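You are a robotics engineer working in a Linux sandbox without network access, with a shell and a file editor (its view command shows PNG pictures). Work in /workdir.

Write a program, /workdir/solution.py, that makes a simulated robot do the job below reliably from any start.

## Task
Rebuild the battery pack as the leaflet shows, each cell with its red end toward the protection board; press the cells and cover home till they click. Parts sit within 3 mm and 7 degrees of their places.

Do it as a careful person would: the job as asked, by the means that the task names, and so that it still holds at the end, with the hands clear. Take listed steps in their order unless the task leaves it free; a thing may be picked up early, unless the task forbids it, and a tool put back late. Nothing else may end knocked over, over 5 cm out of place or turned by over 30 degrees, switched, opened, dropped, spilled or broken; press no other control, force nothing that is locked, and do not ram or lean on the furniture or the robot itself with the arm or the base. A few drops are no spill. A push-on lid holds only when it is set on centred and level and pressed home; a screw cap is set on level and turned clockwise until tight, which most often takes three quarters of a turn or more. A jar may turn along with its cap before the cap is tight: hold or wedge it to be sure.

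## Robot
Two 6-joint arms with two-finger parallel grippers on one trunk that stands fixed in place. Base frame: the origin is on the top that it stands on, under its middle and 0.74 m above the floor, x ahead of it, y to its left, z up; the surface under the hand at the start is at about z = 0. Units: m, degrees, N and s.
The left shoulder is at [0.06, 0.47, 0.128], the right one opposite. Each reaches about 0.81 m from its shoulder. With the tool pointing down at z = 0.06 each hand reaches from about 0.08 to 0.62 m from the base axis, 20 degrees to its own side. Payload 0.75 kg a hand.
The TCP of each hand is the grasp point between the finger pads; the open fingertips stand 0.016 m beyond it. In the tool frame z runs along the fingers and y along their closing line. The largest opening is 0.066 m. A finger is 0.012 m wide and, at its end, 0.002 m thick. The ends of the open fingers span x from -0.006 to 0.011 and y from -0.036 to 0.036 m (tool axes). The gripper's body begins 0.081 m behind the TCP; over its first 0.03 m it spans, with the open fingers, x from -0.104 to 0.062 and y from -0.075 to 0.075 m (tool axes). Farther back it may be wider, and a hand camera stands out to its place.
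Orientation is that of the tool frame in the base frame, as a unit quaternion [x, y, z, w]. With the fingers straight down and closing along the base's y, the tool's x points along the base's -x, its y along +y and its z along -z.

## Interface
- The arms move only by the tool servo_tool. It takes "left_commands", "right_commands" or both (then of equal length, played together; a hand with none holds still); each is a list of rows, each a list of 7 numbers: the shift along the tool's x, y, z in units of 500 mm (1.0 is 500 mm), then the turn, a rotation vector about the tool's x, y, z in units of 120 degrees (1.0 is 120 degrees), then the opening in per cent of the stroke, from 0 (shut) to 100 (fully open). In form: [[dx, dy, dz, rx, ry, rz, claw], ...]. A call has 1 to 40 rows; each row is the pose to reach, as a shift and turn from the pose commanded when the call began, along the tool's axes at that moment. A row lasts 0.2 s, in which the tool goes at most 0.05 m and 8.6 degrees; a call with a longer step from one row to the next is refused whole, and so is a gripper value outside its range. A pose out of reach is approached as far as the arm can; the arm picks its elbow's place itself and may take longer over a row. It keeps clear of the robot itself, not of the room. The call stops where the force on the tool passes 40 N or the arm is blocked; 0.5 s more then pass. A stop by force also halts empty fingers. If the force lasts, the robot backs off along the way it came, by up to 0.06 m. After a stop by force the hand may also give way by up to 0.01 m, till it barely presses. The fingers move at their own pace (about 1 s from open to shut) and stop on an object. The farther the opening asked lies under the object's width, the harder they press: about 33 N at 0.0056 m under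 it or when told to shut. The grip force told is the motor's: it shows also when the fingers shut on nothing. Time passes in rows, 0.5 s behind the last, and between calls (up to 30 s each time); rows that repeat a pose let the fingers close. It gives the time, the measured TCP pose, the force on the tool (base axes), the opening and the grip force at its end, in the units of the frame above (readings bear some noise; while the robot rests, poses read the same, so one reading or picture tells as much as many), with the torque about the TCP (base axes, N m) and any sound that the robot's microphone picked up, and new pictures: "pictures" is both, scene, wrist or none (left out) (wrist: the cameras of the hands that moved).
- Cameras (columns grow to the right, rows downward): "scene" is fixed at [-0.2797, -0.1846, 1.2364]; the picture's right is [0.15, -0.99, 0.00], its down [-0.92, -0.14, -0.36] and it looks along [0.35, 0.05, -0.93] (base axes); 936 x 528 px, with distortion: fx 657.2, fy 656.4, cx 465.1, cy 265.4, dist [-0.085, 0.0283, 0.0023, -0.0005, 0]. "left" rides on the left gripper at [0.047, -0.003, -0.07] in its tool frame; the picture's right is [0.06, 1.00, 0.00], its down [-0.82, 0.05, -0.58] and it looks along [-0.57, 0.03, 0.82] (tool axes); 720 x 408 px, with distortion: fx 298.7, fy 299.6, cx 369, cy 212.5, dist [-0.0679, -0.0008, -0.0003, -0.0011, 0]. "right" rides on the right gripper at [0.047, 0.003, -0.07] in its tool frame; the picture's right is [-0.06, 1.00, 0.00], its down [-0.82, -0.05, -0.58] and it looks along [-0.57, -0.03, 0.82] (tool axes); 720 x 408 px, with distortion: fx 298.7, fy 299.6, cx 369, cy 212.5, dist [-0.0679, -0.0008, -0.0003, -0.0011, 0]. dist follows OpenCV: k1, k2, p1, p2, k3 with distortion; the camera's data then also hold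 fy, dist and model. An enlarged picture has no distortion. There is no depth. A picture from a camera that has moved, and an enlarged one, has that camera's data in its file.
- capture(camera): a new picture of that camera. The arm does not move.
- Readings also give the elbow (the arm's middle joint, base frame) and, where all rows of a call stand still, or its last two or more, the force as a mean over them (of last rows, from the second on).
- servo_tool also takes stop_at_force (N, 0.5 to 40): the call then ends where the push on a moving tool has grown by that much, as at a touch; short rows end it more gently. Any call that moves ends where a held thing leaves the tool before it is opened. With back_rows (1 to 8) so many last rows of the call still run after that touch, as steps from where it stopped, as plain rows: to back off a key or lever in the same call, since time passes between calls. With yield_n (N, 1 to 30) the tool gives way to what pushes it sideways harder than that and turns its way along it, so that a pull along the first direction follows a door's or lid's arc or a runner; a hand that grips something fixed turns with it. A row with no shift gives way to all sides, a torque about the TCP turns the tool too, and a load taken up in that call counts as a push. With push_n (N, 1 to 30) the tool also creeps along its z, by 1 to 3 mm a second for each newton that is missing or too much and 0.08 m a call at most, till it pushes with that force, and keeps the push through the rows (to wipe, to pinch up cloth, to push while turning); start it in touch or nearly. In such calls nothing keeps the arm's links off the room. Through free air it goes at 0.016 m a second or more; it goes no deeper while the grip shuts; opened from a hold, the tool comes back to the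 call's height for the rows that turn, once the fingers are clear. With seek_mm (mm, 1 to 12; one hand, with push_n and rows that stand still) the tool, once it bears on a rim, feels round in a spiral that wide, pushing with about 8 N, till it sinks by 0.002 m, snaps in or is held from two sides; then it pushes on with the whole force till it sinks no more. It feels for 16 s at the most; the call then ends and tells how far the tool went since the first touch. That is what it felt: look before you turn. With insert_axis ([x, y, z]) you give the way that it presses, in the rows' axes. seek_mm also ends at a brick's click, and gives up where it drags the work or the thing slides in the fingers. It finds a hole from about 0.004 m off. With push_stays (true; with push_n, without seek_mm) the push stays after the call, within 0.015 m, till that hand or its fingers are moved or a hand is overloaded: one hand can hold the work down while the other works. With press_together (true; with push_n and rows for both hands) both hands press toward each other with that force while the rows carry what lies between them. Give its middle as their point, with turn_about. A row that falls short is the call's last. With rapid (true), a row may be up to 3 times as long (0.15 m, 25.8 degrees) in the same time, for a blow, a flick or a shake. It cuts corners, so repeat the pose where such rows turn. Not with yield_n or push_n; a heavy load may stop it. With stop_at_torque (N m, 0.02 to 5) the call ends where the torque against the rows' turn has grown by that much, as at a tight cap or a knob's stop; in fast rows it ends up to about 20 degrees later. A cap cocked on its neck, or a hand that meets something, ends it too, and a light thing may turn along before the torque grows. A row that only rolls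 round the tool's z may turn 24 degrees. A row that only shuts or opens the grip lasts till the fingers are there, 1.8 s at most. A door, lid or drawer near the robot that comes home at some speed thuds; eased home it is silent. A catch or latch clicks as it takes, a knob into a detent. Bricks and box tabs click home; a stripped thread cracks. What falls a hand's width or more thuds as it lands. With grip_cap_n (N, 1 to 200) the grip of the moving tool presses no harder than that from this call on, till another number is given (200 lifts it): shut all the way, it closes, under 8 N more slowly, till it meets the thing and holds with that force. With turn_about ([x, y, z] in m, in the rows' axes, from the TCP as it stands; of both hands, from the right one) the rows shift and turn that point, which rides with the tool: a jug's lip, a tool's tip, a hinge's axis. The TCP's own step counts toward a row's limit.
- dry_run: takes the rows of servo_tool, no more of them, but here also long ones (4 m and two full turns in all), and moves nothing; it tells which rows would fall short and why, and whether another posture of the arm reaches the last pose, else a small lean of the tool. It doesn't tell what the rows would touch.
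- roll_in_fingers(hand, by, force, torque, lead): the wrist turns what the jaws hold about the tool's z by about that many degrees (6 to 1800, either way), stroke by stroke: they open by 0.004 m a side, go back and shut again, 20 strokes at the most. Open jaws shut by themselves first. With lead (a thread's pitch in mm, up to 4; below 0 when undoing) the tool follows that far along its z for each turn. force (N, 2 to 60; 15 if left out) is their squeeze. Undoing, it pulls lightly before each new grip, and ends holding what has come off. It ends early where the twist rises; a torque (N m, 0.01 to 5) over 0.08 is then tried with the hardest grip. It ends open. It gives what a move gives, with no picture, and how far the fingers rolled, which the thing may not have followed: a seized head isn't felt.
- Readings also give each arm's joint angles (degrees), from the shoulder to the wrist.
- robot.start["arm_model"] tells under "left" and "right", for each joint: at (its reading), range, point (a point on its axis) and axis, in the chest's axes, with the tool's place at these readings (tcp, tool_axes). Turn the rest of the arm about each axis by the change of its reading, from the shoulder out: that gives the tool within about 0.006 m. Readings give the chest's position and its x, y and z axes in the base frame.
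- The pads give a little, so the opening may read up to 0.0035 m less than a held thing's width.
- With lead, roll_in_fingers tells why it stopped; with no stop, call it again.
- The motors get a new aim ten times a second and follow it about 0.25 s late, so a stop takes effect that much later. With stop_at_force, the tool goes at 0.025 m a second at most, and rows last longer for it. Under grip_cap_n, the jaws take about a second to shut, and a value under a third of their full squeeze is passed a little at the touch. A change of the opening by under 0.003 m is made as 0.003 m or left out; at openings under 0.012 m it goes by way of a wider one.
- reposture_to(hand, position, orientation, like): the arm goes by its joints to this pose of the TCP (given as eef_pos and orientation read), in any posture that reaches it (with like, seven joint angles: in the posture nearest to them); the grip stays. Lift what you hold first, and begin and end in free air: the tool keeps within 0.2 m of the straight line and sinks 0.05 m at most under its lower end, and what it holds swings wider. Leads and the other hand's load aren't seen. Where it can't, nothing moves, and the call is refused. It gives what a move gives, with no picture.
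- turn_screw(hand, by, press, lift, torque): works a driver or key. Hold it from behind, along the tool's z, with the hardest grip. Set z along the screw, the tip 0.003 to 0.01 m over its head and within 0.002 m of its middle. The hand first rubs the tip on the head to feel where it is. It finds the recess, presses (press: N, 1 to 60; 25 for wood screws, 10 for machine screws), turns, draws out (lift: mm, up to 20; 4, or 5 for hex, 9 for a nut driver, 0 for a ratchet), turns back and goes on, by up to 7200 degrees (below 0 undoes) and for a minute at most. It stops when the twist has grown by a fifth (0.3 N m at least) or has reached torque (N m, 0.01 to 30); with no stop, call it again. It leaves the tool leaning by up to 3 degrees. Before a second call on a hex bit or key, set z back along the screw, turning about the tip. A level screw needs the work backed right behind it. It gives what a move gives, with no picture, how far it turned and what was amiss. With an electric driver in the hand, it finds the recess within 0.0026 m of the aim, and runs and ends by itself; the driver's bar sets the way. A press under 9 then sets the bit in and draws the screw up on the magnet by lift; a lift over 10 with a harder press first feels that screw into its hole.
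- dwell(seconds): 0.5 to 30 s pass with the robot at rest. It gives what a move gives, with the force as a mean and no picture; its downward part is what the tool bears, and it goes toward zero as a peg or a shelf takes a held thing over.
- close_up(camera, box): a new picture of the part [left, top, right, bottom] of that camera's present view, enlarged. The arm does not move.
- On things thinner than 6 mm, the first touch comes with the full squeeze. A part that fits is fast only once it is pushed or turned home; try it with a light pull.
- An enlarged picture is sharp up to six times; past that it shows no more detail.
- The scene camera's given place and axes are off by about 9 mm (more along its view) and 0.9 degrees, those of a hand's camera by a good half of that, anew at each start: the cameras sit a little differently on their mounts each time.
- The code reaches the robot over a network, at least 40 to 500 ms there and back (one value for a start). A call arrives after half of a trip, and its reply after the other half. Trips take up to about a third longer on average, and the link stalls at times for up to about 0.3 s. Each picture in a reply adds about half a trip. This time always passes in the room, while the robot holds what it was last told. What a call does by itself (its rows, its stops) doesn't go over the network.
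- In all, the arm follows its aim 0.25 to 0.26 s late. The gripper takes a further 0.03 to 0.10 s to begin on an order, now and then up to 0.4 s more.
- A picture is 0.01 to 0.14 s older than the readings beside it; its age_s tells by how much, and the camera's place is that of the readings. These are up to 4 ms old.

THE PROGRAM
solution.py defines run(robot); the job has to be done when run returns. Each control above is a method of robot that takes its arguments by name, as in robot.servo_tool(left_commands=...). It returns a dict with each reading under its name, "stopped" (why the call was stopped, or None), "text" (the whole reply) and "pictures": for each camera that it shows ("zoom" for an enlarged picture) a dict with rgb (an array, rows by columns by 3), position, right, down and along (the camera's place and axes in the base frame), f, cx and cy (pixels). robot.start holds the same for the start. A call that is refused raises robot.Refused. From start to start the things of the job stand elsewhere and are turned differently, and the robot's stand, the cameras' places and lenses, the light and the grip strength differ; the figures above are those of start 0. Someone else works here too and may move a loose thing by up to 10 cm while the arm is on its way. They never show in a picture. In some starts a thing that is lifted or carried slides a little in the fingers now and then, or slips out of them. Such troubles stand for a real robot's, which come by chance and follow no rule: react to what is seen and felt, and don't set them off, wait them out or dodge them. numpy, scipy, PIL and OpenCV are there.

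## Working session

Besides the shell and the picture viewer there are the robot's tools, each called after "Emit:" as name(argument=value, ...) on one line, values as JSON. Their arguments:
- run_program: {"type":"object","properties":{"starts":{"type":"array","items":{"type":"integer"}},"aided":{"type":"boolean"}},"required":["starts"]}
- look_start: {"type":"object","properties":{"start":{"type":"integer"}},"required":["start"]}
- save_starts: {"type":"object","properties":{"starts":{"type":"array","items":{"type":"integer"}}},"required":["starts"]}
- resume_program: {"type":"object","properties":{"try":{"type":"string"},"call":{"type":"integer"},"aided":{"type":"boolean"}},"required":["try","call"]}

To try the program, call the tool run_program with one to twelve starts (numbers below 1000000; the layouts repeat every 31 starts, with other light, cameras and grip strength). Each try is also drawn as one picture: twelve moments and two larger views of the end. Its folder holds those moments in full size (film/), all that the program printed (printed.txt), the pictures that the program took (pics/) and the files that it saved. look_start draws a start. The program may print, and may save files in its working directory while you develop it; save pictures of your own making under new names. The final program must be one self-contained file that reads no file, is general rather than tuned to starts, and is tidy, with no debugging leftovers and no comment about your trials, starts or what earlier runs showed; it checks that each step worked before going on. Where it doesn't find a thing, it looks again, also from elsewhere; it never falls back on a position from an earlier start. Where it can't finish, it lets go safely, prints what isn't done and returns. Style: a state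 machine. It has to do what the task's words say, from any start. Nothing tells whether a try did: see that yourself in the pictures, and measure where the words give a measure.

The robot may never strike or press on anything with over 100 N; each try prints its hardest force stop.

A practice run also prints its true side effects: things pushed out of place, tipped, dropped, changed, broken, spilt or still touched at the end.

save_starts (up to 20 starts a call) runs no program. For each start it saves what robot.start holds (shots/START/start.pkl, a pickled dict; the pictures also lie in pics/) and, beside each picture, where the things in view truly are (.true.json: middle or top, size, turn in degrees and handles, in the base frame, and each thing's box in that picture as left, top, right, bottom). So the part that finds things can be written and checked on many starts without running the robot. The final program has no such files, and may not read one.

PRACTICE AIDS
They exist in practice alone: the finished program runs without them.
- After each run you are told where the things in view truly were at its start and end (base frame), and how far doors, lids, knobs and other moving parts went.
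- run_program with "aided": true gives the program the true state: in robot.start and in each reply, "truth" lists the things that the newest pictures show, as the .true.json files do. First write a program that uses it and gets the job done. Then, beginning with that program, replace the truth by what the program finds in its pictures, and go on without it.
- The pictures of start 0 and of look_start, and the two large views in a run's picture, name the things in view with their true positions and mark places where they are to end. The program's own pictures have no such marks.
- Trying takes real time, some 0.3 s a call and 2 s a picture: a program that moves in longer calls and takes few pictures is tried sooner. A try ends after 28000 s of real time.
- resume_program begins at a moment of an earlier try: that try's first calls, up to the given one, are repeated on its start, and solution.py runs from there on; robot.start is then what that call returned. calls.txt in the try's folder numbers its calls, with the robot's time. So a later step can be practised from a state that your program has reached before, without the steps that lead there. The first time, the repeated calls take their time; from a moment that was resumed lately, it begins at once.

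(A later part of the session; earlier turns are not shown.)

```bash
cd /workdir; python3 -c "
import json
for s in range(34):
    d=json.load(open(f'shots/{s}/pics/000_scene.true.json'))
    print('---',s)
    for t in d['things']:
        if 'size' in t: print('   ',t['name'],t['centre'],t['size'],t['yaw'],t['tilt'], {k:v for k,v in t.items() if k not in ('name','centre','size','yaw','tilt','box','foot_top_z')} or '')
        else: print('   ',t['name'],t['centre'])
"
```

```text
--- 0
    green protection board [0.252, -0.32, 0.01] [0.018, 0.044, 0.02] -17.0 0 
    green cell [0.073, 0.076, 0.009] [0.065, 0.018, 0.018] 100.0 166 
    green cell [0.151, 0.0, 0.015] [0.065, 0.018, 0.018] 90.0 0 
    green cell [0.118, -0.096, 0.014] [0.065, 0.018, 0.018] -117.0 11 
    green cell [0.026, -0.185, 0.009] [0.065, 0.018, 0.018] 71.0 42 
    green cell [0.233, 0.13, 0.015] [0.065, 0.018, 0.018] 90.0 0 
    green cell [0.308, 0.13, 0.015] [0.065, 0.018, 0.018] -90.0 0 
    battery cover [0.321, -0.07, 0.014] [0.242, 0.058, 0.018] -90.0 0 
    battery shell [0.233, -0.05, 0.019] [0.272, 0.084, 0.027] -90.0 0 
    beige kit board [0.233, -0.05, 0.006] [0.44, 0.24, 0.011] -90.0 0 
    battery leaflet [0.482, -0.051, 0.133] [0.42, 0.193, 0.265] -93.0 0 
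    grey tray [0.338, 0.325, 0.02] [0.27, 0.19, 0.04] -90.0 0 
    yellow cloth [0.346, 0.346, 0.023]
--- 1
    green protection board [0.249, -0.189, 0.013] [0.018, 0.044, 0.02] 32.0 7 
    green cell [0.251, 0.165, 0.014] [0.065, 0.018, 0.018] 93.0 31 
    green cell [0.204, 0.133, 0.009] [0.065, 0.018, 0.018] -90.0 0 
    green cell [0.237, -0.007, 0.014] [0.065, 0.018, 0.018] 56.0 53 
    green cell [0.251, -0.1, 0.015] [0.065, 0.018, 0.018] 90.0 0 
    green cell [0.333, 0.23, 0.015] [0.065, 0.018, 0.018] 90.0 0 
    green cell [0.425, 0.165, 0.014] [0.065, 0.018, 0.018] 170.0 169 
    battery cover [0.421, 0.03, 0.014] [0.242, 0.058, 0.018] -90.0 0 
    battery shell [0.333, 0.05, 0.019] [0.272, 0.084, 0.027] -90.0 0 
    beige kit board [0.333, 0.05, 0.006] [0.44, 0.24, 0.011] -90.0 0 
    battery leaflet [0.578, 0.05, 0.133] [0.42, 0.193, 0.265] -90.0 0 
    grey tray [0.438, 0.425, 0.02] [0.27, 0.19, 0.04] -90.0 0 
    yellow cloth [0.446, 0.446, 0.023]
--- 2
    green protection board [0.296, -0.235, 0.01] [0.018, 0.044, 0.02] 77.0 0 
    green cell [0.17, 0.124, 0.014] [0.065, 0.018, 0.018] -123.0 11 
    green cell [0.181, -0.034, 0.014] [0.065, 0.018, 0.018] 136.0 11 
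    green cell [0.187, -0.092, 0.014] [0.065, 0.018, 0.018] -4.0 11 
    green cell [0.201, -0.15, 0.015] [0.065, 0.018, 0.018] 90.0 0 
    green cell [0.283, 0.18, 0.015] [0.065, 0.018, 0.018] 90.0 0 
    green cell [0.358, 0.18, 0.015] [0.065, 0.018, 0.018] -90.0 0 
    battery cover [0.383, -0.081, 0.014] [0.242, 0.058, 0.018] -92.0 0 
    battery shell [0.283, 0.0, 0.019] [0.272, 0.084, 0.027] -90.0 0 
    beige kit board [0.283, 0.0, 0.006] [0.44, 0.24, 0.011] -90.0 0 
    battery leaflet [0.528, 0.0, 0.133] [0.42, 0.193, 0.265] -90.0 0 
    grey tray [0.388, 0.375, 0.02] [0.27, 0.19, 0.04] -90.0 0 
    yellow cloth [0.396, 0.396, 0.023]
--- 3
    green protection board [0.199, -0.337, 0.01] [0.018, 0.044, 0.02] 104.0 0 
    green cell [0.241, 0.038, 0.014] [0.065, 0.018, 0.018] 25.0 100 
    green cell [0.225, -0.036, 0.014] [0.065, 0.018, 0.018] -54.0 11 
    green cell [0.129, -0.151, 0.009] [0.065, 0.018, 0.018] -121.0 169 
    green cell [0.261, -0.274, 0.017] [0.065, 0.018, 0.018] -148.0 11 
    green cell [0.311, 0.129, 0.009] [0.065, 0.018, 0.018] 180.0 124 
    green cell [0.437, 0.069, 0.014] [0.065, 0.018, 0.018] -64.0 11 
    battery cover [0.421, -0.12, 0.014] [0.242, 0.058, 0.018] -90.0 0 
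    yellow cloth [0.446, 0.297, 0.023]
    grey tray [0.438, 0.275, 0.02] [0.27, 0.19, 0.04] -90.0 0 
    battery shell [0.333, -0.1, 0.019] [0.272, 0.084, 0.027] -90.0 0 
    beige kit board [0.333, -0.1, 0.006] [0.44, 0.24, 0.011] -90.0 0 
    battery leaflet [0.578, -0.1, 0.133] [0.42, 0.193, 0.265] -90.0 0 
--- 4
    green protection board [0.197, -0.203, 0.013] [0.018, 0.044, 0.02] 85.0 8 
    green cell [0.251, 0.15, 0.015] [0.065, 0.018, 0.018] -90.0 0 
    green cell [0.184, -0.012, 0.012] [0.065, 0.018, 0.018] 158.0 110 
    green cell [0.25, -0.014, 0.015] [0.065, 0.018, 0.018] -86.0 14 
    green cell [0.251, -0.15, 0.015] [0.065, 0.018, 0.018] 90.0 0 
    green cell [0.333, 0.18, 0.015] [0.065, 0.018, 0.018] 90.0 0 
    green cell [0.391, 0.231, 0.009] [0.065, 0.018, 0.018] 0.0 146 
    battery cover [0.421, -0.02, 0.014] [0.242, 0.058, 0.018] -90.0 0 
    battery shell [0.333, 0.0, 0.019] [0.272, 0.084, 0.027] -90.0 0 
    beige kit board [0.333, 0.0, 0.006] [0.44, 0.24, 0.011] -90.0 0 
    battery leaflet [0.575, -0.014, 0.133] [0.42, 0.193, 0.265] -92.0 0 
    grey tray [0.438, 0.375, 0.02] [0.27, 0.19, 0.04] -90.0 0 
    yellow cloth [0.446, 0.396, 0.023]
--- 5
    green protection board [0.235, -0.303, 0.01] [0.018, 0.044, 0.02] 136.0 0 
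    green cell [0.151, 0.1, 0.015] [0.065, 0.018, 0.018] -90.0 0 
    green cell [0.151, 0.0, 0.015] [0.065, 0.018, 0.018] 90.0 0 
    green cell [0.117, -0.086, 0.014] [0.065, 0.018, 0.018] -80.0 11 
    green cell [0.135, -0.186, 0.014] [0.065, 0.018, 0.018] -25.0 169 
    green cell [0.233, 0.13, 0.015] [0.065, 0.018, 0.018] 90.0 0 
    green cell [0.326, 0.132, 0.014] [0.065, 0.018, 0.018] -141.0 90 
    battery cover [0.321, -0.07, 0.014] [0.242, 0.058, 0.018] -90.0 0 
    yellow cloth [0.346, 0.347, 0.023]
    grey tray [0.338, 0.325, 0.02] [0.27, 0.19, 0.04] -90.0 0 
    battery leaflet [0.479, -0.055, 0.133] [0.42, 0.193, 0.265] -87.0 0 
    battery shell [0.233, -0.05, 0.019] [0.272, 0.084, 0.027] -90.0 0 
    beige kit board [0.233, -0.05, 0.006] [0.44, 0.24, 0.011] -90.0 0 
--- 6
    green protection board [0.176, -0.279, 0.014] [0.018, 0.044, 0.02] 34.0 9 
    green cell [0.075, 0.089, 0.014] [0.065, 0.018, 0.018] -91.0 11 
    green cell [0.101, 0.0, 0.015] [0.065, 0.018, 0.018] 90.0 0 
    green cell [0.084, -0.109, 0.014] [0.065, 0.018, 0.018] -155.0 11 
    green cell [0.101, -0.2, 0.015] [0.065, 0.018, 0.018] 90.0 0 
    green cell [0.199, 0.13, 0.014] [0.065, 0.018, 0.018] -176.0 11 
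    green cell [0.314, 0.15, 0.009] [0.065, 0.018, 0.018] -82.0 79 
    battery cover [0.271, -0.07, 0.014] [0.242, 0.058, 0.018] -90.0 0 
    yellow cloth [0.296, 0.346, 0.023]
    grey tray [0.288, 0.325, 0.02] [0.27, 0.19, 0.04] -90.0 0 
    battery leaflet [0.427, -0.075, 0.133] [0.42, 0.193, 0.265] -89.0 0 
    battery shell [0.183, -0.05, 0.019] [0.272, 0.084, 0.027] -90.0 0 
    beige kit board [0.183, -0.05, 0.006] [0.44, 0.24, 0.011] -90.0 0 
--- 7
    green protection board [0.285, -0.326, 0.01] [0.018, 0.044, 0.02] 91.0 0 
    green cell [0.201, 0.1, 0.015] [0.065, 0.018, 0.018] -90.0 0 
    green cell [0.153, 0.017, 0.009] [0.065, 0.018, 0.018] -89.0 11 
    green cell [0.18, -0.109, 0.014] [0.065, 0.018, 0.018] 85.0 11 
    green cell [0.226, -0.202, 0.014] [0.065, 0.018, 0.018] 156.0 175 
    green cell [0.265, 0.144, 0.014] [0.065, 0.018, 0.018] 113.0 11 
    green cell [0.415, 0.155, 0.009] [0.065, 0.018, 0.018] 103.0 128 
    battery cover [0.383, -0.049, 0.014] [0.242, 0.058, 0.018] -93.0 0 
    battery shell [0.283, -0.05, 0.019] [0.272, 0.084, 0.027] -90.0 0 
    battery leaflet [0.528, -0.05, 0.133] [0.42, 0.193, 0.265] -90.0 0 
    beige kit board [0.283, -0.05, 0.006] [0.44, 0.24, 0.011] -90.0 0 
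    grey tray [0.388, 0.325, 0.02] [0.27, 0.19, 0.04] -90.0 0 
    yellow cloth [0.396, 0.346, 0.023]
--- 8
    green protection board [0.213, -0.281, 0.013] [0.018, 0.044, 0.02] 31.0 9 
    green cell [0.151, 0.1, 0.015] [0.065, 0.018, 0.018] -90.0 0 
    green cell [0.117, 0.021, 0.014] [0.065, 0.018, 0.018] -48.0 11 
    green cell [0.149, -0.161, 0.014] [0.065, 0.018, 0.018] 21.0 150 
    green cell [0.115, -0.223, 0.014] [0.065, 0.018, 0.018] 136.0 56 
    green cell [0.233, 0.13, 0.015] [0.065, 0.018, 0.018] 90.0 0 
    green cell [0.316, 0.132, 0.014] [0.065, 0.018, 0.018] -147.0 102 
    battery cover [0.321, -0.07, 0.014] [0.242, 0.058, 0.018] -90.0 0 
    battery leaflet [0.48, -0.063, 0.133] [0.42, 0.193, 0.265] -92.0 0 
    battery shell [0.233, -0.05, 0.019] [0.272, 0.084, 0.027] -90.0 0 
    beige kit board [0.233, -0.05, 0.006] [0.44, 0.24, 0.011] -90.0 0 
    grey tray [0.338, 0.325, 0.02] [0.27, 0.19, 0.04] -90.0 0 
    yellow cloth [0.346, 0.347, 0.023]
--- 9
    green protection board [0.085, -0.247, 0.01] [0.018, 0.044, 0.02] -136.0 0 
    green cell [0.151, 0.1, 0.015] [0.065, 0.018, 0.018] -90.0 0 
    green cell [0.111, 0.007, 0.014] [0.065, 0.018, 0.018] 18.0 12 
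    green cell [0.137, -0.06, 0.016] [0.065, 0.018, 0.018] -36.0 9 
    green cell [0.137, -0.208, 0.014] [0.065, 0.018, 0.018] -179.0 146 
    green cell [0.233, 0.118, 0.014] [0.065, 0.018, 0.018] 9.0 144 
    green cell [0.339, 0.124, 0.014] [0.065, 0.018, 0.018] 135.0 11 
    battery cover [0.321, -0.07, 0.014] [0.242, 0.058, 0.018] -90.0 0 
    battery shell [0.233, -0.05, 0.019] [0.272, 0.084, 0.027] -90.0 0 
    beige kit board [0.233, -0.05, 0.006] [0.44, 0.24, 0.011] -90.0 0 
    battery leaflet [0.478, -0.05, 0.133] [0.42, 0.193, 0.265] -90.0 0 
    grey tray [0.338, 0.325, 0.02] [0.27, 0.19, 0.04] -90.0 0 
    yellow cloth [0.346, 0.346, 0.023]
--- 10
    green protection board [0.188, -0.314, 0.015] [0.018, 0.044, 0.02] -108.0 0 
    green cell [0.201, 0.05, 0.015] [0.065, 0.018, 0.018] -90.0 0 
    green cell [0.158, -0.084, 0.013] [0.065, 0.018, 0.018] 8.0 80 
    green cell [0.174, -0.162, 0.014] [0.065, 0.018, 0.018] 35.0 11 
    green cell [0.185, -0.255, 0.014] [0.065, 0.018, 0.018] -4.0 11 
    green cell [0.311, 0.089, 0.014] [0.065, 0.018, 0.018] 82.0 11 
    green cell [0.416, 0.08, 0.009] [0.065, 0.018, 0.018] 87.0 79 
    battery cover [0.371, -0.12, 0.014] [0.242, 0.058, 0.018] -90.0 0 
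    yellow cloth [0.396, 0.297, 0.023]
    grey tray [0.388, 0.275, 0.02] [0.27, 0.19, 0.04] -90.0 0 
    battery shell [0.283, -0.1, 0.019] [0.272, 0.084, 0.027] -90.0 0 
    beige kit board [0.283, -0.1, 0.006] [0.44, 0.24, 0.011] -90.0 0 
    battery leaflet [0.528, -0.1, 0.133] [0.42, 0.193, 0.265] -90.0 0 
--- 11
    green protection board [0.211, -0.297, 0.01] [0.018, 0.044, 0.02] 164.0 0 
    green cell [0.124, 0.076, 0.014] [0.065, 0.018, 0.018] -134.0 11 
    green cell [0.105, 0.009, 0.013] [0.065, 0.018, 0.018] 0.0 7 
    green cell [0.019, -0.181, 0.009] [0.065, 0.018, 0.018] 121.0 61 
    green cell [0.135, -0.215, 0.014] [0.065, 0.018, 0.018] 44.0 11 
    green cell [0.233, 0.13, 0.015] [0.065, 0.018, 0.018] 90.0 0 
    green cell [0.308, 0.13, 0.015] [0.065, 0.018, 0.018] -90.0 0 
    battery cover [0.321, -0.07, 0.014] [0.242, 0.058, 0.018] -90.0 0 
    yellow cloth [0.346, 0.346, 0.023]
    grey tray [0.338, 0.325, 0.02] [0.27, 0.19, 0.04] -90.0 0 
    battery leaflet [0.473, -0.044, 0.133] [0.42, 0.193, 0.265] -91.0 0 
    battery shell [0.233, -0.05, 0.019] [0.272, 0.084, 0.027] -90.0 0 
    beige kit board [0.233, -0.05, 0.006] [0.44, 0.24, 0.011] -90.0 0 
--- 12
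    green protection board [0.28, -0.251, 0.01] [0.018, 0.044, 0.02] 119.0 0 
    green cell [0.17, 0.144, 0.014] [0.065, 0.018, 0.018] -85.0 11 
    green cell [0.201, 0.05, 0.015] [0.065, 0.018, 0.018] 90.0 0 
    green cell [0.086, -0.006, 0.009] [0.065, 0.018, 0.018] -102.0 96 
    green cell [0.201, -0.15, 0.015] [0.065, 0.018, 0.018] 90.0 0 
    green cell [0.283, 0.18, 0.015] [0.065, 0.018, 0.018] 90.0 0 
    green cell [0.361, 0.171, 0.014] [0.065, 0.018, 0.018] 15.0 171 
    battery cover [0.371, -0.02, 0.014] [0.242, 0.058, 0.018] -90.0 0 
    battery shell [0.283, 0.0, 0.019] [0.272, 0.084, 0.027] -90.0 0 
    beige kit board [0.283, 0.0, 0.006] [0.44, 0.24, 0.011] -90.0 0 
    battery leaflet [0.526, 0.002, 0.133] [0.42, 0.193, 0.265] -91.0 0 
    grey tray [0.388, 0.375, 0.02] [0.27, 0.19, 0.04] -90.0 0 
    yellow cloth [0.396, 0.397, 0.023]
--- 13
    green protection board [0.2, -0.231, 0.013] [0.018, 0.044, 0.02] 146.0 9 
    green cell [0.201, 0.131, 0.015] [0.065, 0.018, 0.018] 83.0 17 
    green cell [0.201, 0.05, 0.015] [0.065, 0.018, 0.018] 90.0 0 
    green cell [0.116, 0.033, 0.009] [0.065, 0.018, 0.018] -101.0 73 
    green cell [0.148, -0.168, 0.013] [0.065, 0.018, 0.018] -176.0 6 
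    green cell [0.279, 0.232, 0.009] [0.065, 0.018, 0.018] 174.0 146 
    green cell [0.358, 0.18, 0.015] [0.065, 0.018, 0.018] -90.0 0 
    battery cover [0.371, -0.02, 0.014] [0.242, 0.058, 0.018] -90.0 0 
    battery shell [0.283, 0.0, 0.019] [0.272, 0.084, 0.027] -90.0 0 
    beige kit board [0.283, 0.0, 0.006] [0.44, 0.24, 0.011] -90.0 0 
    battery leaflet [0.529, -0.049, 0.133] [0.42, 0.193, 0.265] -93.0 0 
    grey tray [0.388, 0.375, 0.02] [0.27, 0.19, 0.04] -90.0 0 
    yellow cloth [0.396, 0.397, 0.023]
--- 14
    green protection board [0.262, -0.301, 0.015] [0.018, 0.044, 0.02] 156.0 0 
    green cell [0.15, 0.022, 0.009] [0.065, 0.018, 0.018] 82.0 0 
    green cell [0.201, -0.05, 0.015] [0.065, 0.018, 0.018] 90.0 0 
    green cell [0.201, -0.129, 0.016] [0.065, 0.018, 0.018] 73.0 5 
    green cell [0.173, -0.27, 0.014] [0.065, 0.018, 0.018] 34.0 11 
    green cell [0.269, 0.088, 0.014] [0.065, 0.018, 0.018] 164.0 11 
    green cell [0.375, 0.079, 0.014] [0.065, 0.018, 0.018] -3.0 11 
    battery cover [0.371, -0.12, 0.014] [0.242, 0.058, 0.018] -90.0 0 
    yellow cloth [0.396, 0.297, 0.023]
    grey tray [0.388, 0.275, 0.02] [0.27, 0.19, 0.04] -90.0 0 
    battery shell [0.283, -0.1, 0.019] [0.272, 0.084, 0.027] -90.0 0 
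    beige kit board [0.283, -0.1, 0.006] [0.44, 0.24, 0.011] -90.0 0 
    battery leaflet [0.528, -0.1, 0.133] [0.42, 0.193, 0.265] -90.0 0 
--- 15
    green protection board [0.102, -0.186, 0.01] [0.018, 0.044, 0.02] -78.0 0 
    green cell [0.097, 0.216, 0.016] [0.065, 0.018, 0.018] 52.0 15 
    green cell [0.049, 0.14, 0.009] [0.065, 0.018, 0.018] -94.0 0 
    green cell [0.068, 0.068, 0.015] [0.065, 0.018, 0.018] 12.0 33 
    green cell [0.102, -0.114, 0.015] [0.065, 0.018, 0.018] 81.0 13 
    green cell [0.216, 0.241, 0.014] [0.065, 0.018, 0.018] 86.0 11 
    green cell [0.283, 0.264, 0.014] [0.065, 0.018, 0.018] 175.0 9 
    battery cover [0.271, 0.03, 0.014] [0.242, 0.058, 0.018] -90.0 0 
    battery leaflet [0.428, 0.05, 0.133] [0.42, 0.193, 0.265] -90.0 0 
    yellow cloth [0.296, 0.447, 0.023]
    grey tray [0.288, 0.425, 0.02] [0.27, 0.19, 0.04] -90.0 0 
    battery shell [0.183, 0.05, 0.019] [0.272, 0.084, 0.027] -90.0 0 
    beige kit board [0.183, 0.05, 0.006] [0.44, 0.24, 0.011] -90.0 0 
--- 16
    green protection board [0.227, -0.291, 0.01] [0.018, 0.044, 0.02] -57.0 0 
    green cell [0.129, 0.02, 0.009] [0.065, 0.018, 0.018] -81.0 161 
    green cell [0.201, 0.0, 0.015] [0.065, 0.018, 0.018] 90.0 0 
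    green cell [0.202, -0.102, 0.014] [0.065, 0.018, 0.018] -141.0 138 
    green cell [0.2, -0.181, 0.015] [0.065, 0.018, 0.018] 72.0 5 
    green cell [0.275, 0.145, 0.016] [0.065, 0.018, 0.018] 25.0 6 
    green cell [0.358, 0.13, 0.015] [0.065, 0.018, 0.018] -90.0 0 
    battery cover [0.371, -0.07, 0.014] [0.242, 0.058, 0.018] -90.0 0 
    battery shell [0.283, -0.05, 0.019] [0.272, 0.084, 0.027] -90.0 0 
    beige kit board [0.283, -0.05, 0.006] [0.44, 0.24, 0.011] -90.0 0 
    battery leaflet [0.52, -0.078, 0.133] [0.42, 0.193, 0.265] -91.0 0 
    grey tray [0.388, 0.325, 0.02] [0.27, 0.19, 0.04] -90.0 0 
    yellow cloth [0.396, 0.346, 0.023]
--- 17
    green protection board [0.293, -0.085, 0.021] [0.018, 0.044, 0.02] -90.0 0 
    green cell [0.186, 0.195, 0.014] [0.065, 0.018, 0.018] 0.0 11 
    green cell [0.165, 0.137, 0.014] [0.065, 0.018, 0.018] -112.0 11 
    green cell [0.201, 0.05, 0.015] [0.065, 0.018, 0.018] -90.0 0 
    green cell [0.201, -0.05, 0.015] [0.065, 0.018, 0.018] 90.0 0 
    green cell [0.283, 0.28, 0.015] [0.065, 0.018, 0.018] 90.0 0 
    green cell [0.36, 0.301, 0.017] [0.065, 0.018, 0.018] 32.0 10 
    battery cover [0.371, 0.08, 0.014] [0.242, 0.058, 0.018] -90.0 0 
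    battery shell [0.283, 0.1, 0.019] [0.272, 0.084, 0.027] -90.0 0 
    beige kit board [0.283, 0.1, 0.006] [0.44, 0.24, 0.011] -90.0 0 
    yellow cloth [0.396, 0.496, 0.023]
    grey tray [0.388, 0.475, 0.02] [0.27, 0.19, 0.04] -90.0 0 
    battery leaflet [0.519, 0.093, 0.133] [0.42, 0.193, 0.265] -90.0 0 
--- 18
    green protection board [0.138, -0.126, 0.013] [0.018, 0.044, 0.02] -81.0 20 
    green cell [0.151, 0.25, 0.015] [0.065, 0.018, 0.018] -90.0 0 
    green cell [0.087, 0.038, 0.012] [0.065, 0.018, 0.018] -20.0 81 
    green cell [0.13, 0.007, 0.014] [0.065, 0.018, 0.018] 179.0 11 
    green cell [0.145, -0.049, 0.014] [0.065, 0.018, 0.018] 27.0 56 
    green cell [0.233, 0.28, 0.015] [0.065, 0.018, 0.018] 90.0 0 
    green cell [0.311, 0.287, 0.014] [0.065, 0.018, 0.018] 31.0 43 
    battery cover [0.321, 0.08, 0.014] [0.242, 0.058, 0.018] -90.0 0 
    battery shell [0.233, 0.1, 0.019] [0.272, 0.084, 0.027] -90.0 0 
    beige kit board [0.233, 0.1, 0.006] [0.44, 0.24, 0.011] -90.0 0 
    battery leaflet [0.473, 0.09, 0.133] [0.42, 0.193, 0.265] -90.0 0 
    yellow cloth [0.346, 0.497, 0.023]
    grey tray [0.338, 0.475, 0.02] [0.27, 0.19, 0.04] -90.0 0 
--- 19
    green protection board [0.113, -0.137, 0.013] [0.018, 0.044, 0.02] 173.0 8 
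    green cell [0.151, 0.25, 0.015] [0.065, 0.018, 0.018] -90.0 0 
    green cell [0.073, 0.161, 0.009] [0.065, 0.018, 0.018] -67.0 128 
    green cell [0.128, 0.051, 0.014] [0.065, 0.018, 0.018] -148.0 11 
    green cell [0.129, -0.025, 0.014] [0.065, 0.018, 0.018] 113.0 11 
    green cell [0.233, 0.28, 0.015] [0.065, 0.018, 0.018] 90.0 0 
    green cell [0.308, 0.28, 0.015] [0.065, 0.018, 0.018] -90.0 0 
    battery cover [0.321, 0.08, 0.014] [0.242, 0.058, 0.018] -90.0 0 
    battery shell [0.233, 0.1, 0.019] [0.272, 0.084, 0.027] -90.0 0 
    battery leaflet [0.479, 0.081, 0.133] [0.42, 0.193, 0.265] -87.0 0 
    beige kit board [0.233, 0.1, 0.006] [0.44, 0.24, 0.011] -90.0 0 
    grey tray [0.338, 0.475, 0.02] [0.27, 0.19, 0.04] -90.0 0 
    yellow cloth [0.346, 0.496, 0.023]
--- 20
    green protection board [0.253, -0.246, 0.01] [0.018, 0.044, 0.02] -105.0 0 
    green cell [0.151, 0.15, 0.015] [0.065, 0.018, 0.018] -90.0 0 
    green cell [0.122, 0.057, 0.014] [0.065, 0.018, 0.018] -42.0 101 
    green cell [0.126, -0.057, 0.014] [0.065, 0.018, 0.018] 169.0 11 
    green cell [0.151, -0.15, 0.015] [0.065, 0.018, 0.018] 90.0 0 
    green cell [0.233, 0.18, 0.015] [0.065, 0.018, 0.018] 90.0 0 
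    green cell [0.333, 0.185, 0.014] [0.065, 0.018, 0.018] -168.0 11 
    battery cover [0.321, -0.02, 0.014] [0.242, 0.058, 0.018] -90.0 0 
    battery shell [0.233, 0.0, 0.019] [0.272, 0.084, 0.027] -90.0 0 
    beige kit board [0.233, 0.0, 0.006] [0.44, 0.24, 0.011] -90.0 0 
    battery leaflet [0.476, -0.074, 0.133] [0.42, 0.193, 0.265] -89.0 0 
    grey tray [0.338, 0.375, 0.02] [0.27, 0.19, 0.04] -90.0 0 
    yellow cloth [0.346, 0.397, 0.023]
--- 21
    green protection board [0.203, -0.2, 0.01] [0.018, 0.044, 0.02] 95.0 0 
    green cell [0.201, 0.2, 0.015] [0.065, 0.018, 0.018] -90.0 0 
    green cell [0.118, 0.05, 0.009] [0.065, 0.018, 0.018] 144.0 13 
    green cell [0.201, 0.0, 0.015] [0.065, 0.018, 0.018] -90.0 0 
    green cell [0.201, -0.1, 0.015] [0.065, 0.018, 0.018] 90.0 0 
    green cell [0.226, 0.22, 0.014] [0.065, 0.018, 0.018] -64.0 124 
    green cell [0.355, 0.223, 0.014] [0.065, 0.018, 0.018] -2.0 11 
    battery cover [0.371, 0.03, 0.014] [0.242, 0.058, 0.018] -90.0 0 
    battery shell [0.283, 0.05, 0.019] [0.272, 0.084, 0.027] -90.0 0 
    battery leaflet [0.525, 0.034, 0.133] [0.42, 0.193, 0.265] -93.0 0 
    beige kit board [0.283, 0.05, 0.006] [0.44, 0.24, 0.011] -90.0 0 
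    grey tray [0.388, 0.425, 0.02] [0.27, 0.19, 0.04] -90.0 0 
    yellow cloth [0.396, 0.447, 0.023]
--- 22
    green protection board [0.151, -0.269, 0.015] [0.018, 0.044, 0.02] 57.0 0 
    green cell [0.132, 0.091, 0.014] [0.065, 0.018, 0.018] -167.0 11 
    green cell [0.12, 0.014, 0.014] [0.065, 0.018, 0.018] -18.0 11 
    green cell [0.117, -0.091, 0.014] [0.065, 0.018, 0.018] -121.0 11 
    green cell [0.151, -0.2, 0.015] [0.065, 0.018, 0.018] 90.0 0 
    green cell [0.233, 0.13, 0.015] [0.065, 0.018, 0.018] 90.0 0 
    green cell [0.308, 0.13, 0.015] [0.065, 0.018, 0.018] -90.0 0 
    battery cover [0.336, -0.182, 0.013] [0.242, 0.058, 0.018] 89.0 5 
    yellow cloth [0.346, 0.346, 0.023]
    grey tray [0.338, 0.325, 0.02] [0.27, 0.19, 0.04] -90.0 0 
    battery leaflet [0.478, -0.05, 0.133] [0.42, 0.193, 0.265] -90.0 0 
    lid leaflet [0.539, 0.47, 0.723] [0.42, 0.193, 0.265] -90.0 0 
--- 23
    green protection board [0.235, -0.238, 0.01] [0.018, 0.044, 0.02] 68.0 0 
    green cell [0.149, 0.09, 0.012] [0.065, 0.018, 0.018] 117.0 5 
    green cell [0.191, -0.008, 0.014] [0.065, 0.018, 0.018] 1.0 169 
    green cell [0.201, -0.05, 0.015] [0.065, 0.018, 0.018] -90.0 0 
    green cell [0.087, -0.044, 0.009] [0.065, 0.018, 0.018] 41.0 24 
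    green cell [0.283, 0.18, 0.015] [0.065, 0.018, 0.018] 90.0 0 
    green cell [0.381, 0.176, 0.014] [0.065, 0.018, 0.018] -167.0 11 
    battery cover [0.371, -0.02, 0.014] [0.242, 0.058, 0.018] -90.0 0 
    battery shell [0.283, 0.0, 0.019] [0.272, 0.084, 0.027] -90.0 0 
    battery leaflet [0.528, 0.0, 0.133] [0.42, 0.193, 0.265] -90.0 0 
    beige kit board [0.283, 0.0, 0.006] [0.44, 0.24, 0.011] -90.0 0 
    grey tray [0.388, 0.375, 0.02] [0.27, 0.19, 0.04] -90.0 0 
    yellow cloth [0.396, 0.397, 0.023]
--- 24
    green protection board [0.346, -0.164, 0.015] [0.018, 0.044, 0.02] -62.0 0 
    green cell [0.251, 0.2, 0.015] [0.065, 0.018, 0.018] -90.0 0 
    green cell [0.231, 0.097, 0.014] [0.065, 0.018, 0.018] -17.0 11 
    green cell [0.123, 0.02, 0.009] [0.065, 0.018, 0.018] -90.0 154 
    green cell [0.316, -0.227, 0.009] [0.065, 0.018, 0.018] -145.0 46 
    green cell [0.333, 0.23, 0.015] [0.065, 0.018, 0.018] 90.0 0 
    green cell [0.408, 0.23, 0.015] [0.065, 0.018, 0.018] -90.0 0 
    battery cover [0.421, 0.03, 0.014] [0.242, 0.058, 0.018] -90.0 0 
    battery shell [0.333, 0.05, 0.019] [0.272, 0.084, 0.027] -90.0 0 
    beige kit board [0.333, 0.05, 0.006] [0.44, 0.24, 0.011] -90.0 0 
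    battery leaflet [0.576, 0.055, 0.133] [0.42, 0.193, 0.265] -88.0 0 
    grey tray [0.438, 0.425, 0.02] [0.27, 0.19, 0.04] -90.0 0 
    yellow cloth [0.446, 0.446, 0.023]
--- 25
    green protection board [0.161, -0.269, 0.015] [0.018, 0.044, 0.02] 109.0 0 
    green cell [0.065, 0.091, 0.009] [0.065, 0.018, 0.018] 121.0 80 
    green cell [0.154, 0.0, 0.014] [0.065, 0.018, 0.018] 141.0 161 
    green cell [0.151, -0.1, 0.015] [0.065, 0.018, 0.018] -90.0 0 
    green cell [0.018, -0.139, 0.009] [0.065, 0.018, 0.018] -124.0 18 
    green cell [0.233, 0.13, 0.015] [0.065, 0.018, 0.018] 90.0 0 
    green cell [0.308, 0.13, 0.015] [0.065, 0.018, 0.018] -90.0 0 
    battery cover [0.321, -0.07, 0.014] [0.242, 0.058, 0.018] -90.0 0 
    battery shell [0.233, -0.05, 0.019] [0.272, 0.084, 0.027] -90.0 0 
    beige kit board [0.233, -0.05, 0.006] [0.44, 0.24, 0.011] -90.0 0 
    battery leaflet [0.48, -0.084, 0.133] [0.42, 0.193, 0.265] -89.0 0 
    grey tray [0.338, 0.325, 0.02] [0.27, 0.19, 0.04] -90.0 0 
    yellow cloth [0.346, 0.347, 0.023]
--- 26
    green protection board [0.202, -0.189, 0.01] [0.018, 0.044, 0.02] 102.0 0 
    green cell [0.183, 0.138, 0.014] [0.065, 0.018, 0.018] -5.0 171 
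    green cell [0.19, 0.092, 0.014] [0.065, 0.018, 0.018] -156.0 11 
    green cell [0.201, 0.0, 0.015] [0.065, 0.018, 0.018] -90.0 0 
    green cell [0.204, -0.132, 0.016] [0.065, 0.018, 0.018] -48.0 8 
    green cell [0.262, 0.237, 0.014] [0.065, 0.018, 0.018] -21.0 11 
    green cell [0.358, 0.23, 0.015] [0.065, 0.018, 0.018] -90.0 0 
    battery cover [0.371, 0.03, 0.014] [0.242, 0.058, 0.018] -90.0 0 
    battery shell [0.283, 0.05, 0.019] [0.272, 0.084, 0.027] -90.0 0 
    beige kit board [0.283, 0.05, 0.006] [0.44, 0.24, 0.011] -90.0 0 
    battery leaflet [0.525, 0.057, 0.133] [0.42, 0.193, 0.265] -92.0 0 
    grey tray [0.388, 0.425, 0.02] [0.27, 0.19, 0.04] -90.0 0 
    yellow cloth [0.396, 0.447, 0.023]
--- 27
    green protection board [0.165, -0.312, 0.01] [0.018, 0.044, 0.02] 80.0 0 
    green cell [0.101, 0.062, 0.013] [0.065, 0.018, 0.018] 5.0 7 
    green cell [0.073, -0.039, 0.009] [0.065, 0.018, 0.018] 115.0 11 
    green cell [0.043, -0.089, 0.009] [0.065, 0.018, 0.018] 59.0 114 
    green cell [0.151, -0.224, 0.016] [0.065, 0.018, 0.018] -75.0 40 
    green cell [0.233, 0.13, 0.015] [0.065, 0.018, 0.018] 90.0 0 
    green cell [0.308, 0.13, 0.015] [0.065, 0.018, 0.018] -90.0 0 
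    battery cover [0.321, -0.07, 0.014] [0.242, 0.058, 0.018] -90.0 0 
    yellow cloth [0.346, 0.346, 0.023]
    grey tray [0.338, 0.325, 0.02] [0.27, 0.19, 0.04] -90.0 0 
    battery leaflet [0.478, -0.05, 0.133] [0.42, 0.193, 0.265] -90.0 0 
--- 28
    green protection board [0.3, -0.258, 0.01] [0.018, 0.044, 0.02] -150.0 0 
    green cell [0.201, 0.15, 0.015] [0.065, 0.018, 0.018] -90.0 0 
    green cell [0.076, 0.03, 0.009] [0.065, 0.018, 0.018] -76.0 172 
    green cell [0.084, -0.068, 0.009] [0.065, 0.018, 0.018] 90.0 79 
    green cell [0.172, -0.15, 0.014] [0.065, 0.018, 0.018] 157.0 11 
    green cell [0.283, 0.18, 0.015] [0.065, 0.018, 0.018] 90.0 0 
    green cell [0.396, 0.182, 0.014] [0.065, 0.018, 0.018] 76.0 11 
    battery cover [0.371, -0.02, 0.014] [0.242, 0.058, 0.018] -90.0 0 
    battery shell [0.283, 0.0, 0.019] [0.272, 0.084, 0.027] -90.0 0 
    beige kit board [0.283, 0.0, 0.006] [0.44, 0.24, 0.011] -90.0 0 
    battery leaflet [0.531, -0.062, 0.133] [0.42, 0.193, 0.265] -89.0 0 
    grey tray [0.388, 0.375, 0.02] [0.27, 0.19, 0.04] -90.0 0 
    yellow cloth [0.396, 0.397, 0.023]
--- 29
    green protection board [0.049, -0.082, 0.013] [0.018, 0.044, 0.02] -81.0 8 
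    green cell [0.101, 0.25, 0.015] [0.065, 0.018, 0.018] -90.0 0 
    green cell [0.101, 0.15, 0.015] [0.065, 0.018, 0.018] 90.0 0 
    green cell [-0.004, 0.095, 0.009] [0.065, 0.018, 0.018] 117.0 22 
    green cell [0.101, -0.05, 0.015] [0.065, 0.018, 0.018] 90.0 0 
    green cell [0.183, 0.28, 0.015] [0.065, 0.018, 0.018] 90.0 0 
    green cell [0.292, 0.289, 0.014] [0.065, 0.018, 0.018] -91.0 11 
    battery cover [0.271, 0.08, 0.014] [0.242, 0.058, 0.018] -90.0 0 
    yellow cloth [0.296, 0.496, 0.023]
    grey tray [0.288, 0.475, 0.02] [0.27, 0.19, 0.04] -90.0 0 
    battery leaflet [0.432, 0.063, 0.133] [0.42, 0.193, 0.265] -88.0 0 
    battery shell [0.183, 0.1, 0.019] [0.272, 0.084, 0.027] -90.0 0 
--- 30
    green protection board [0.105, -0.282, 0.013] [0.018, 0.044, 0.02] -176.0 9 
    green cell [0.048, 0.086, 0.009] [0.065, 0.018, 0.018] 85.0 0 
    green cell [0.101, 0.0, 0.015] [0.065, 0.018, 0.018] 90.0 0 
    green cell [0.071, -0.093, 0.014] [0.065, 0.018, 0.018] 101.0 11 
    green cell [0.088, -0.201, 0.015] [0.065, 0.018, 0.018] 61.0 5 
    green cell [0.183, 0.13, 0.015] [0.065, 0.018, 0.018] 90.0 0 
    green cell [0.258, 0.13, 0.015] [0.065, 0.018, 0.018] -90.0 0 
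    battery cover [0.271, -0.07, 0.014] [0.242, 0.058, 0.018] -90.0 0 
    battery leaflet [0.431, -0.037, 0.133] [0.42, 0.193, 0.265] -90.0 0 
    battery shell [0.183, -0.05, 0.019] [0.272, 0.084, 0.027] -90.0 0 
    beige kit board [0.183, -0.05, 0.006] [0.44, 0.24, 0.011] -90.0 0 
    grey tray [0.288, 0.325, 0.02] [0.27, 0.19, 0.04] -90.0 0 
    yellow cloth [0.296, 0.347, 0.023]
--- 31
    green protection board [0.252, -0.32, 0.01] [0.018, 0.044, 0.02] -17.0 0 
    green cell [0.073, 0.076, 0.009] [0.065, 0.018, 0.018] 100.0 166 
    green cell [0.151, 0.0, 0.015] [0.065, 0.018, 0.018] 90.0 0 
    green cell [0.118, -0.096, 0.014] [0.065, 0.018, 0.018] -117.0 11 
    green cell [0.026, -0.185, 0.009] [0.065, 0.018, 0.018] 71.0 42 
    green cell [0.233, 0.13, 0.015] [0.065, 0.018, 0.018] 90.0 0 
    green cell [0.308, 0.13, 0.015] [0.065, 0.018, 0.018] -90.0 0 
    battery cover [0.321, -0.07, 0.014] [0.242, 0.058, 0.018] -90.0 0 
    yellow cloth [0.346, 0.346, 0.023]
    grey tray [0.338, 0.325, 0.02] [0.27, 0.19, 0.04] -90.0 0 
    battery leaflet [0.482, -0.051, 0.133] [0.42, 0.193, 0.265] -93.0 0 
    lid leaflet [0.539, 0.47, 0.723] [0.42, 0.193, 0.265] -90.0 0 
--- 32
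    green protection board [0.249, -0.189, 0.013] [0.018, 0.044, 0.02] 32.0 7 
    green cell [0.251, 0.165, 0.014] [0.065, 0.018, 0.018] 93.0 31 
    green cell [0.204, 0.133, 0.009] [0.065, 0.018, 0.018] -90.0 0 
    green cell [0.237, -0.007, 0.014] [0.065, 0.018, 0.018] 56.0 53 
    green cell [0.251, -0.1, 0.015] [0.065, 0.018, 0.018] 90.0 0 
    green cell [0.333, 0.23, 0.015] [0.065, 0.018, 0.018] 90.0 0 
    green cell [0.425, 0.165, 0.014] [0.065, 0.018, 0.018] 170.0 169 
    battery cover [0.421, 0.03, 0.014] [0.242, 0.058, 0.018] -90.0 0 
    battery shell [0.333, 0.05, 0.019] [0.272, 0.084, 0.027] -90.0 0 
    beige kit board [0.333, 0.05, 0.006] [0.44, 0.24, 0.011] -90.0 0 
    battery leaflet [0.578, 0.05, 0.133] [0.42, 0.193, 0.265] -90.0 0 
    grey tray [0.438, 0.425, 0.02] [0.27, 0.19, 0.04] -90.0 0 
    yellow cloth [0.446, 0.446, 0.023]
--- 33
    green protection board [0.297, -0.235, 0.01] [0.018, 0.044, 0.02] 77.0 0 
    green cell [0.17, 0.124, 0.014] [0.065, 0.018, 0.018] -123.0 11 
    green cell [0.181, -0.034, 0.014] [0.065, 0.018, 0.018] 136.0 11 
    green cell [0.187, -0.092, 0.014] [0.065, 0.018, 0.018] -4.0 11 
    green cell [0.201, -0.15, 0.015] [0.065, 0.018, 0.018] 90.0 0 
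    green cell [0.283, 0.18, 0.015] [0.065, 0.018, 0.018] 90.0 0 
    green cell [0.358, 0.18, 0.015] [0.065, 0.018, 0.018] -90.0 0 
    battery cover [0.383, -0.081, 0.014] [0.242, 0.058, 0.018] -92.0 0 
    battery shell [0.283, 0.0, 0.019] [0.272, 0.084, 0.027] -90.0 0 
    battery leaflet [0.528, 0.0, 0.133] [0.42, 0.193, 0.265] -90.0 0 
    beige kit board [0.283, 0.0, 0.006] [0.44, 0.24, 0.011] -90.0 0 
    grey tray [0.388, 0.375, 0.02] [0.27, 0.19, 0.04] -90.0 0 
    yellow cloth [0.396, 0.397, 0.023]
```

```bash
cd /workdir; mkdir -p dev; python3 -c "
from PIL import Image
for k in range(0,36,6):
    W=Image.new('RGB',(936*2,528*3))
    for i in range(6):
        if k+i<34: W.paste(Image.open(f'shots/{k+i}/pics/000_scene.png'),((i%2)*936,(i//2)*528))
    W.save(f'dev/m{k}.png')
"
```

```text
(no output)
```

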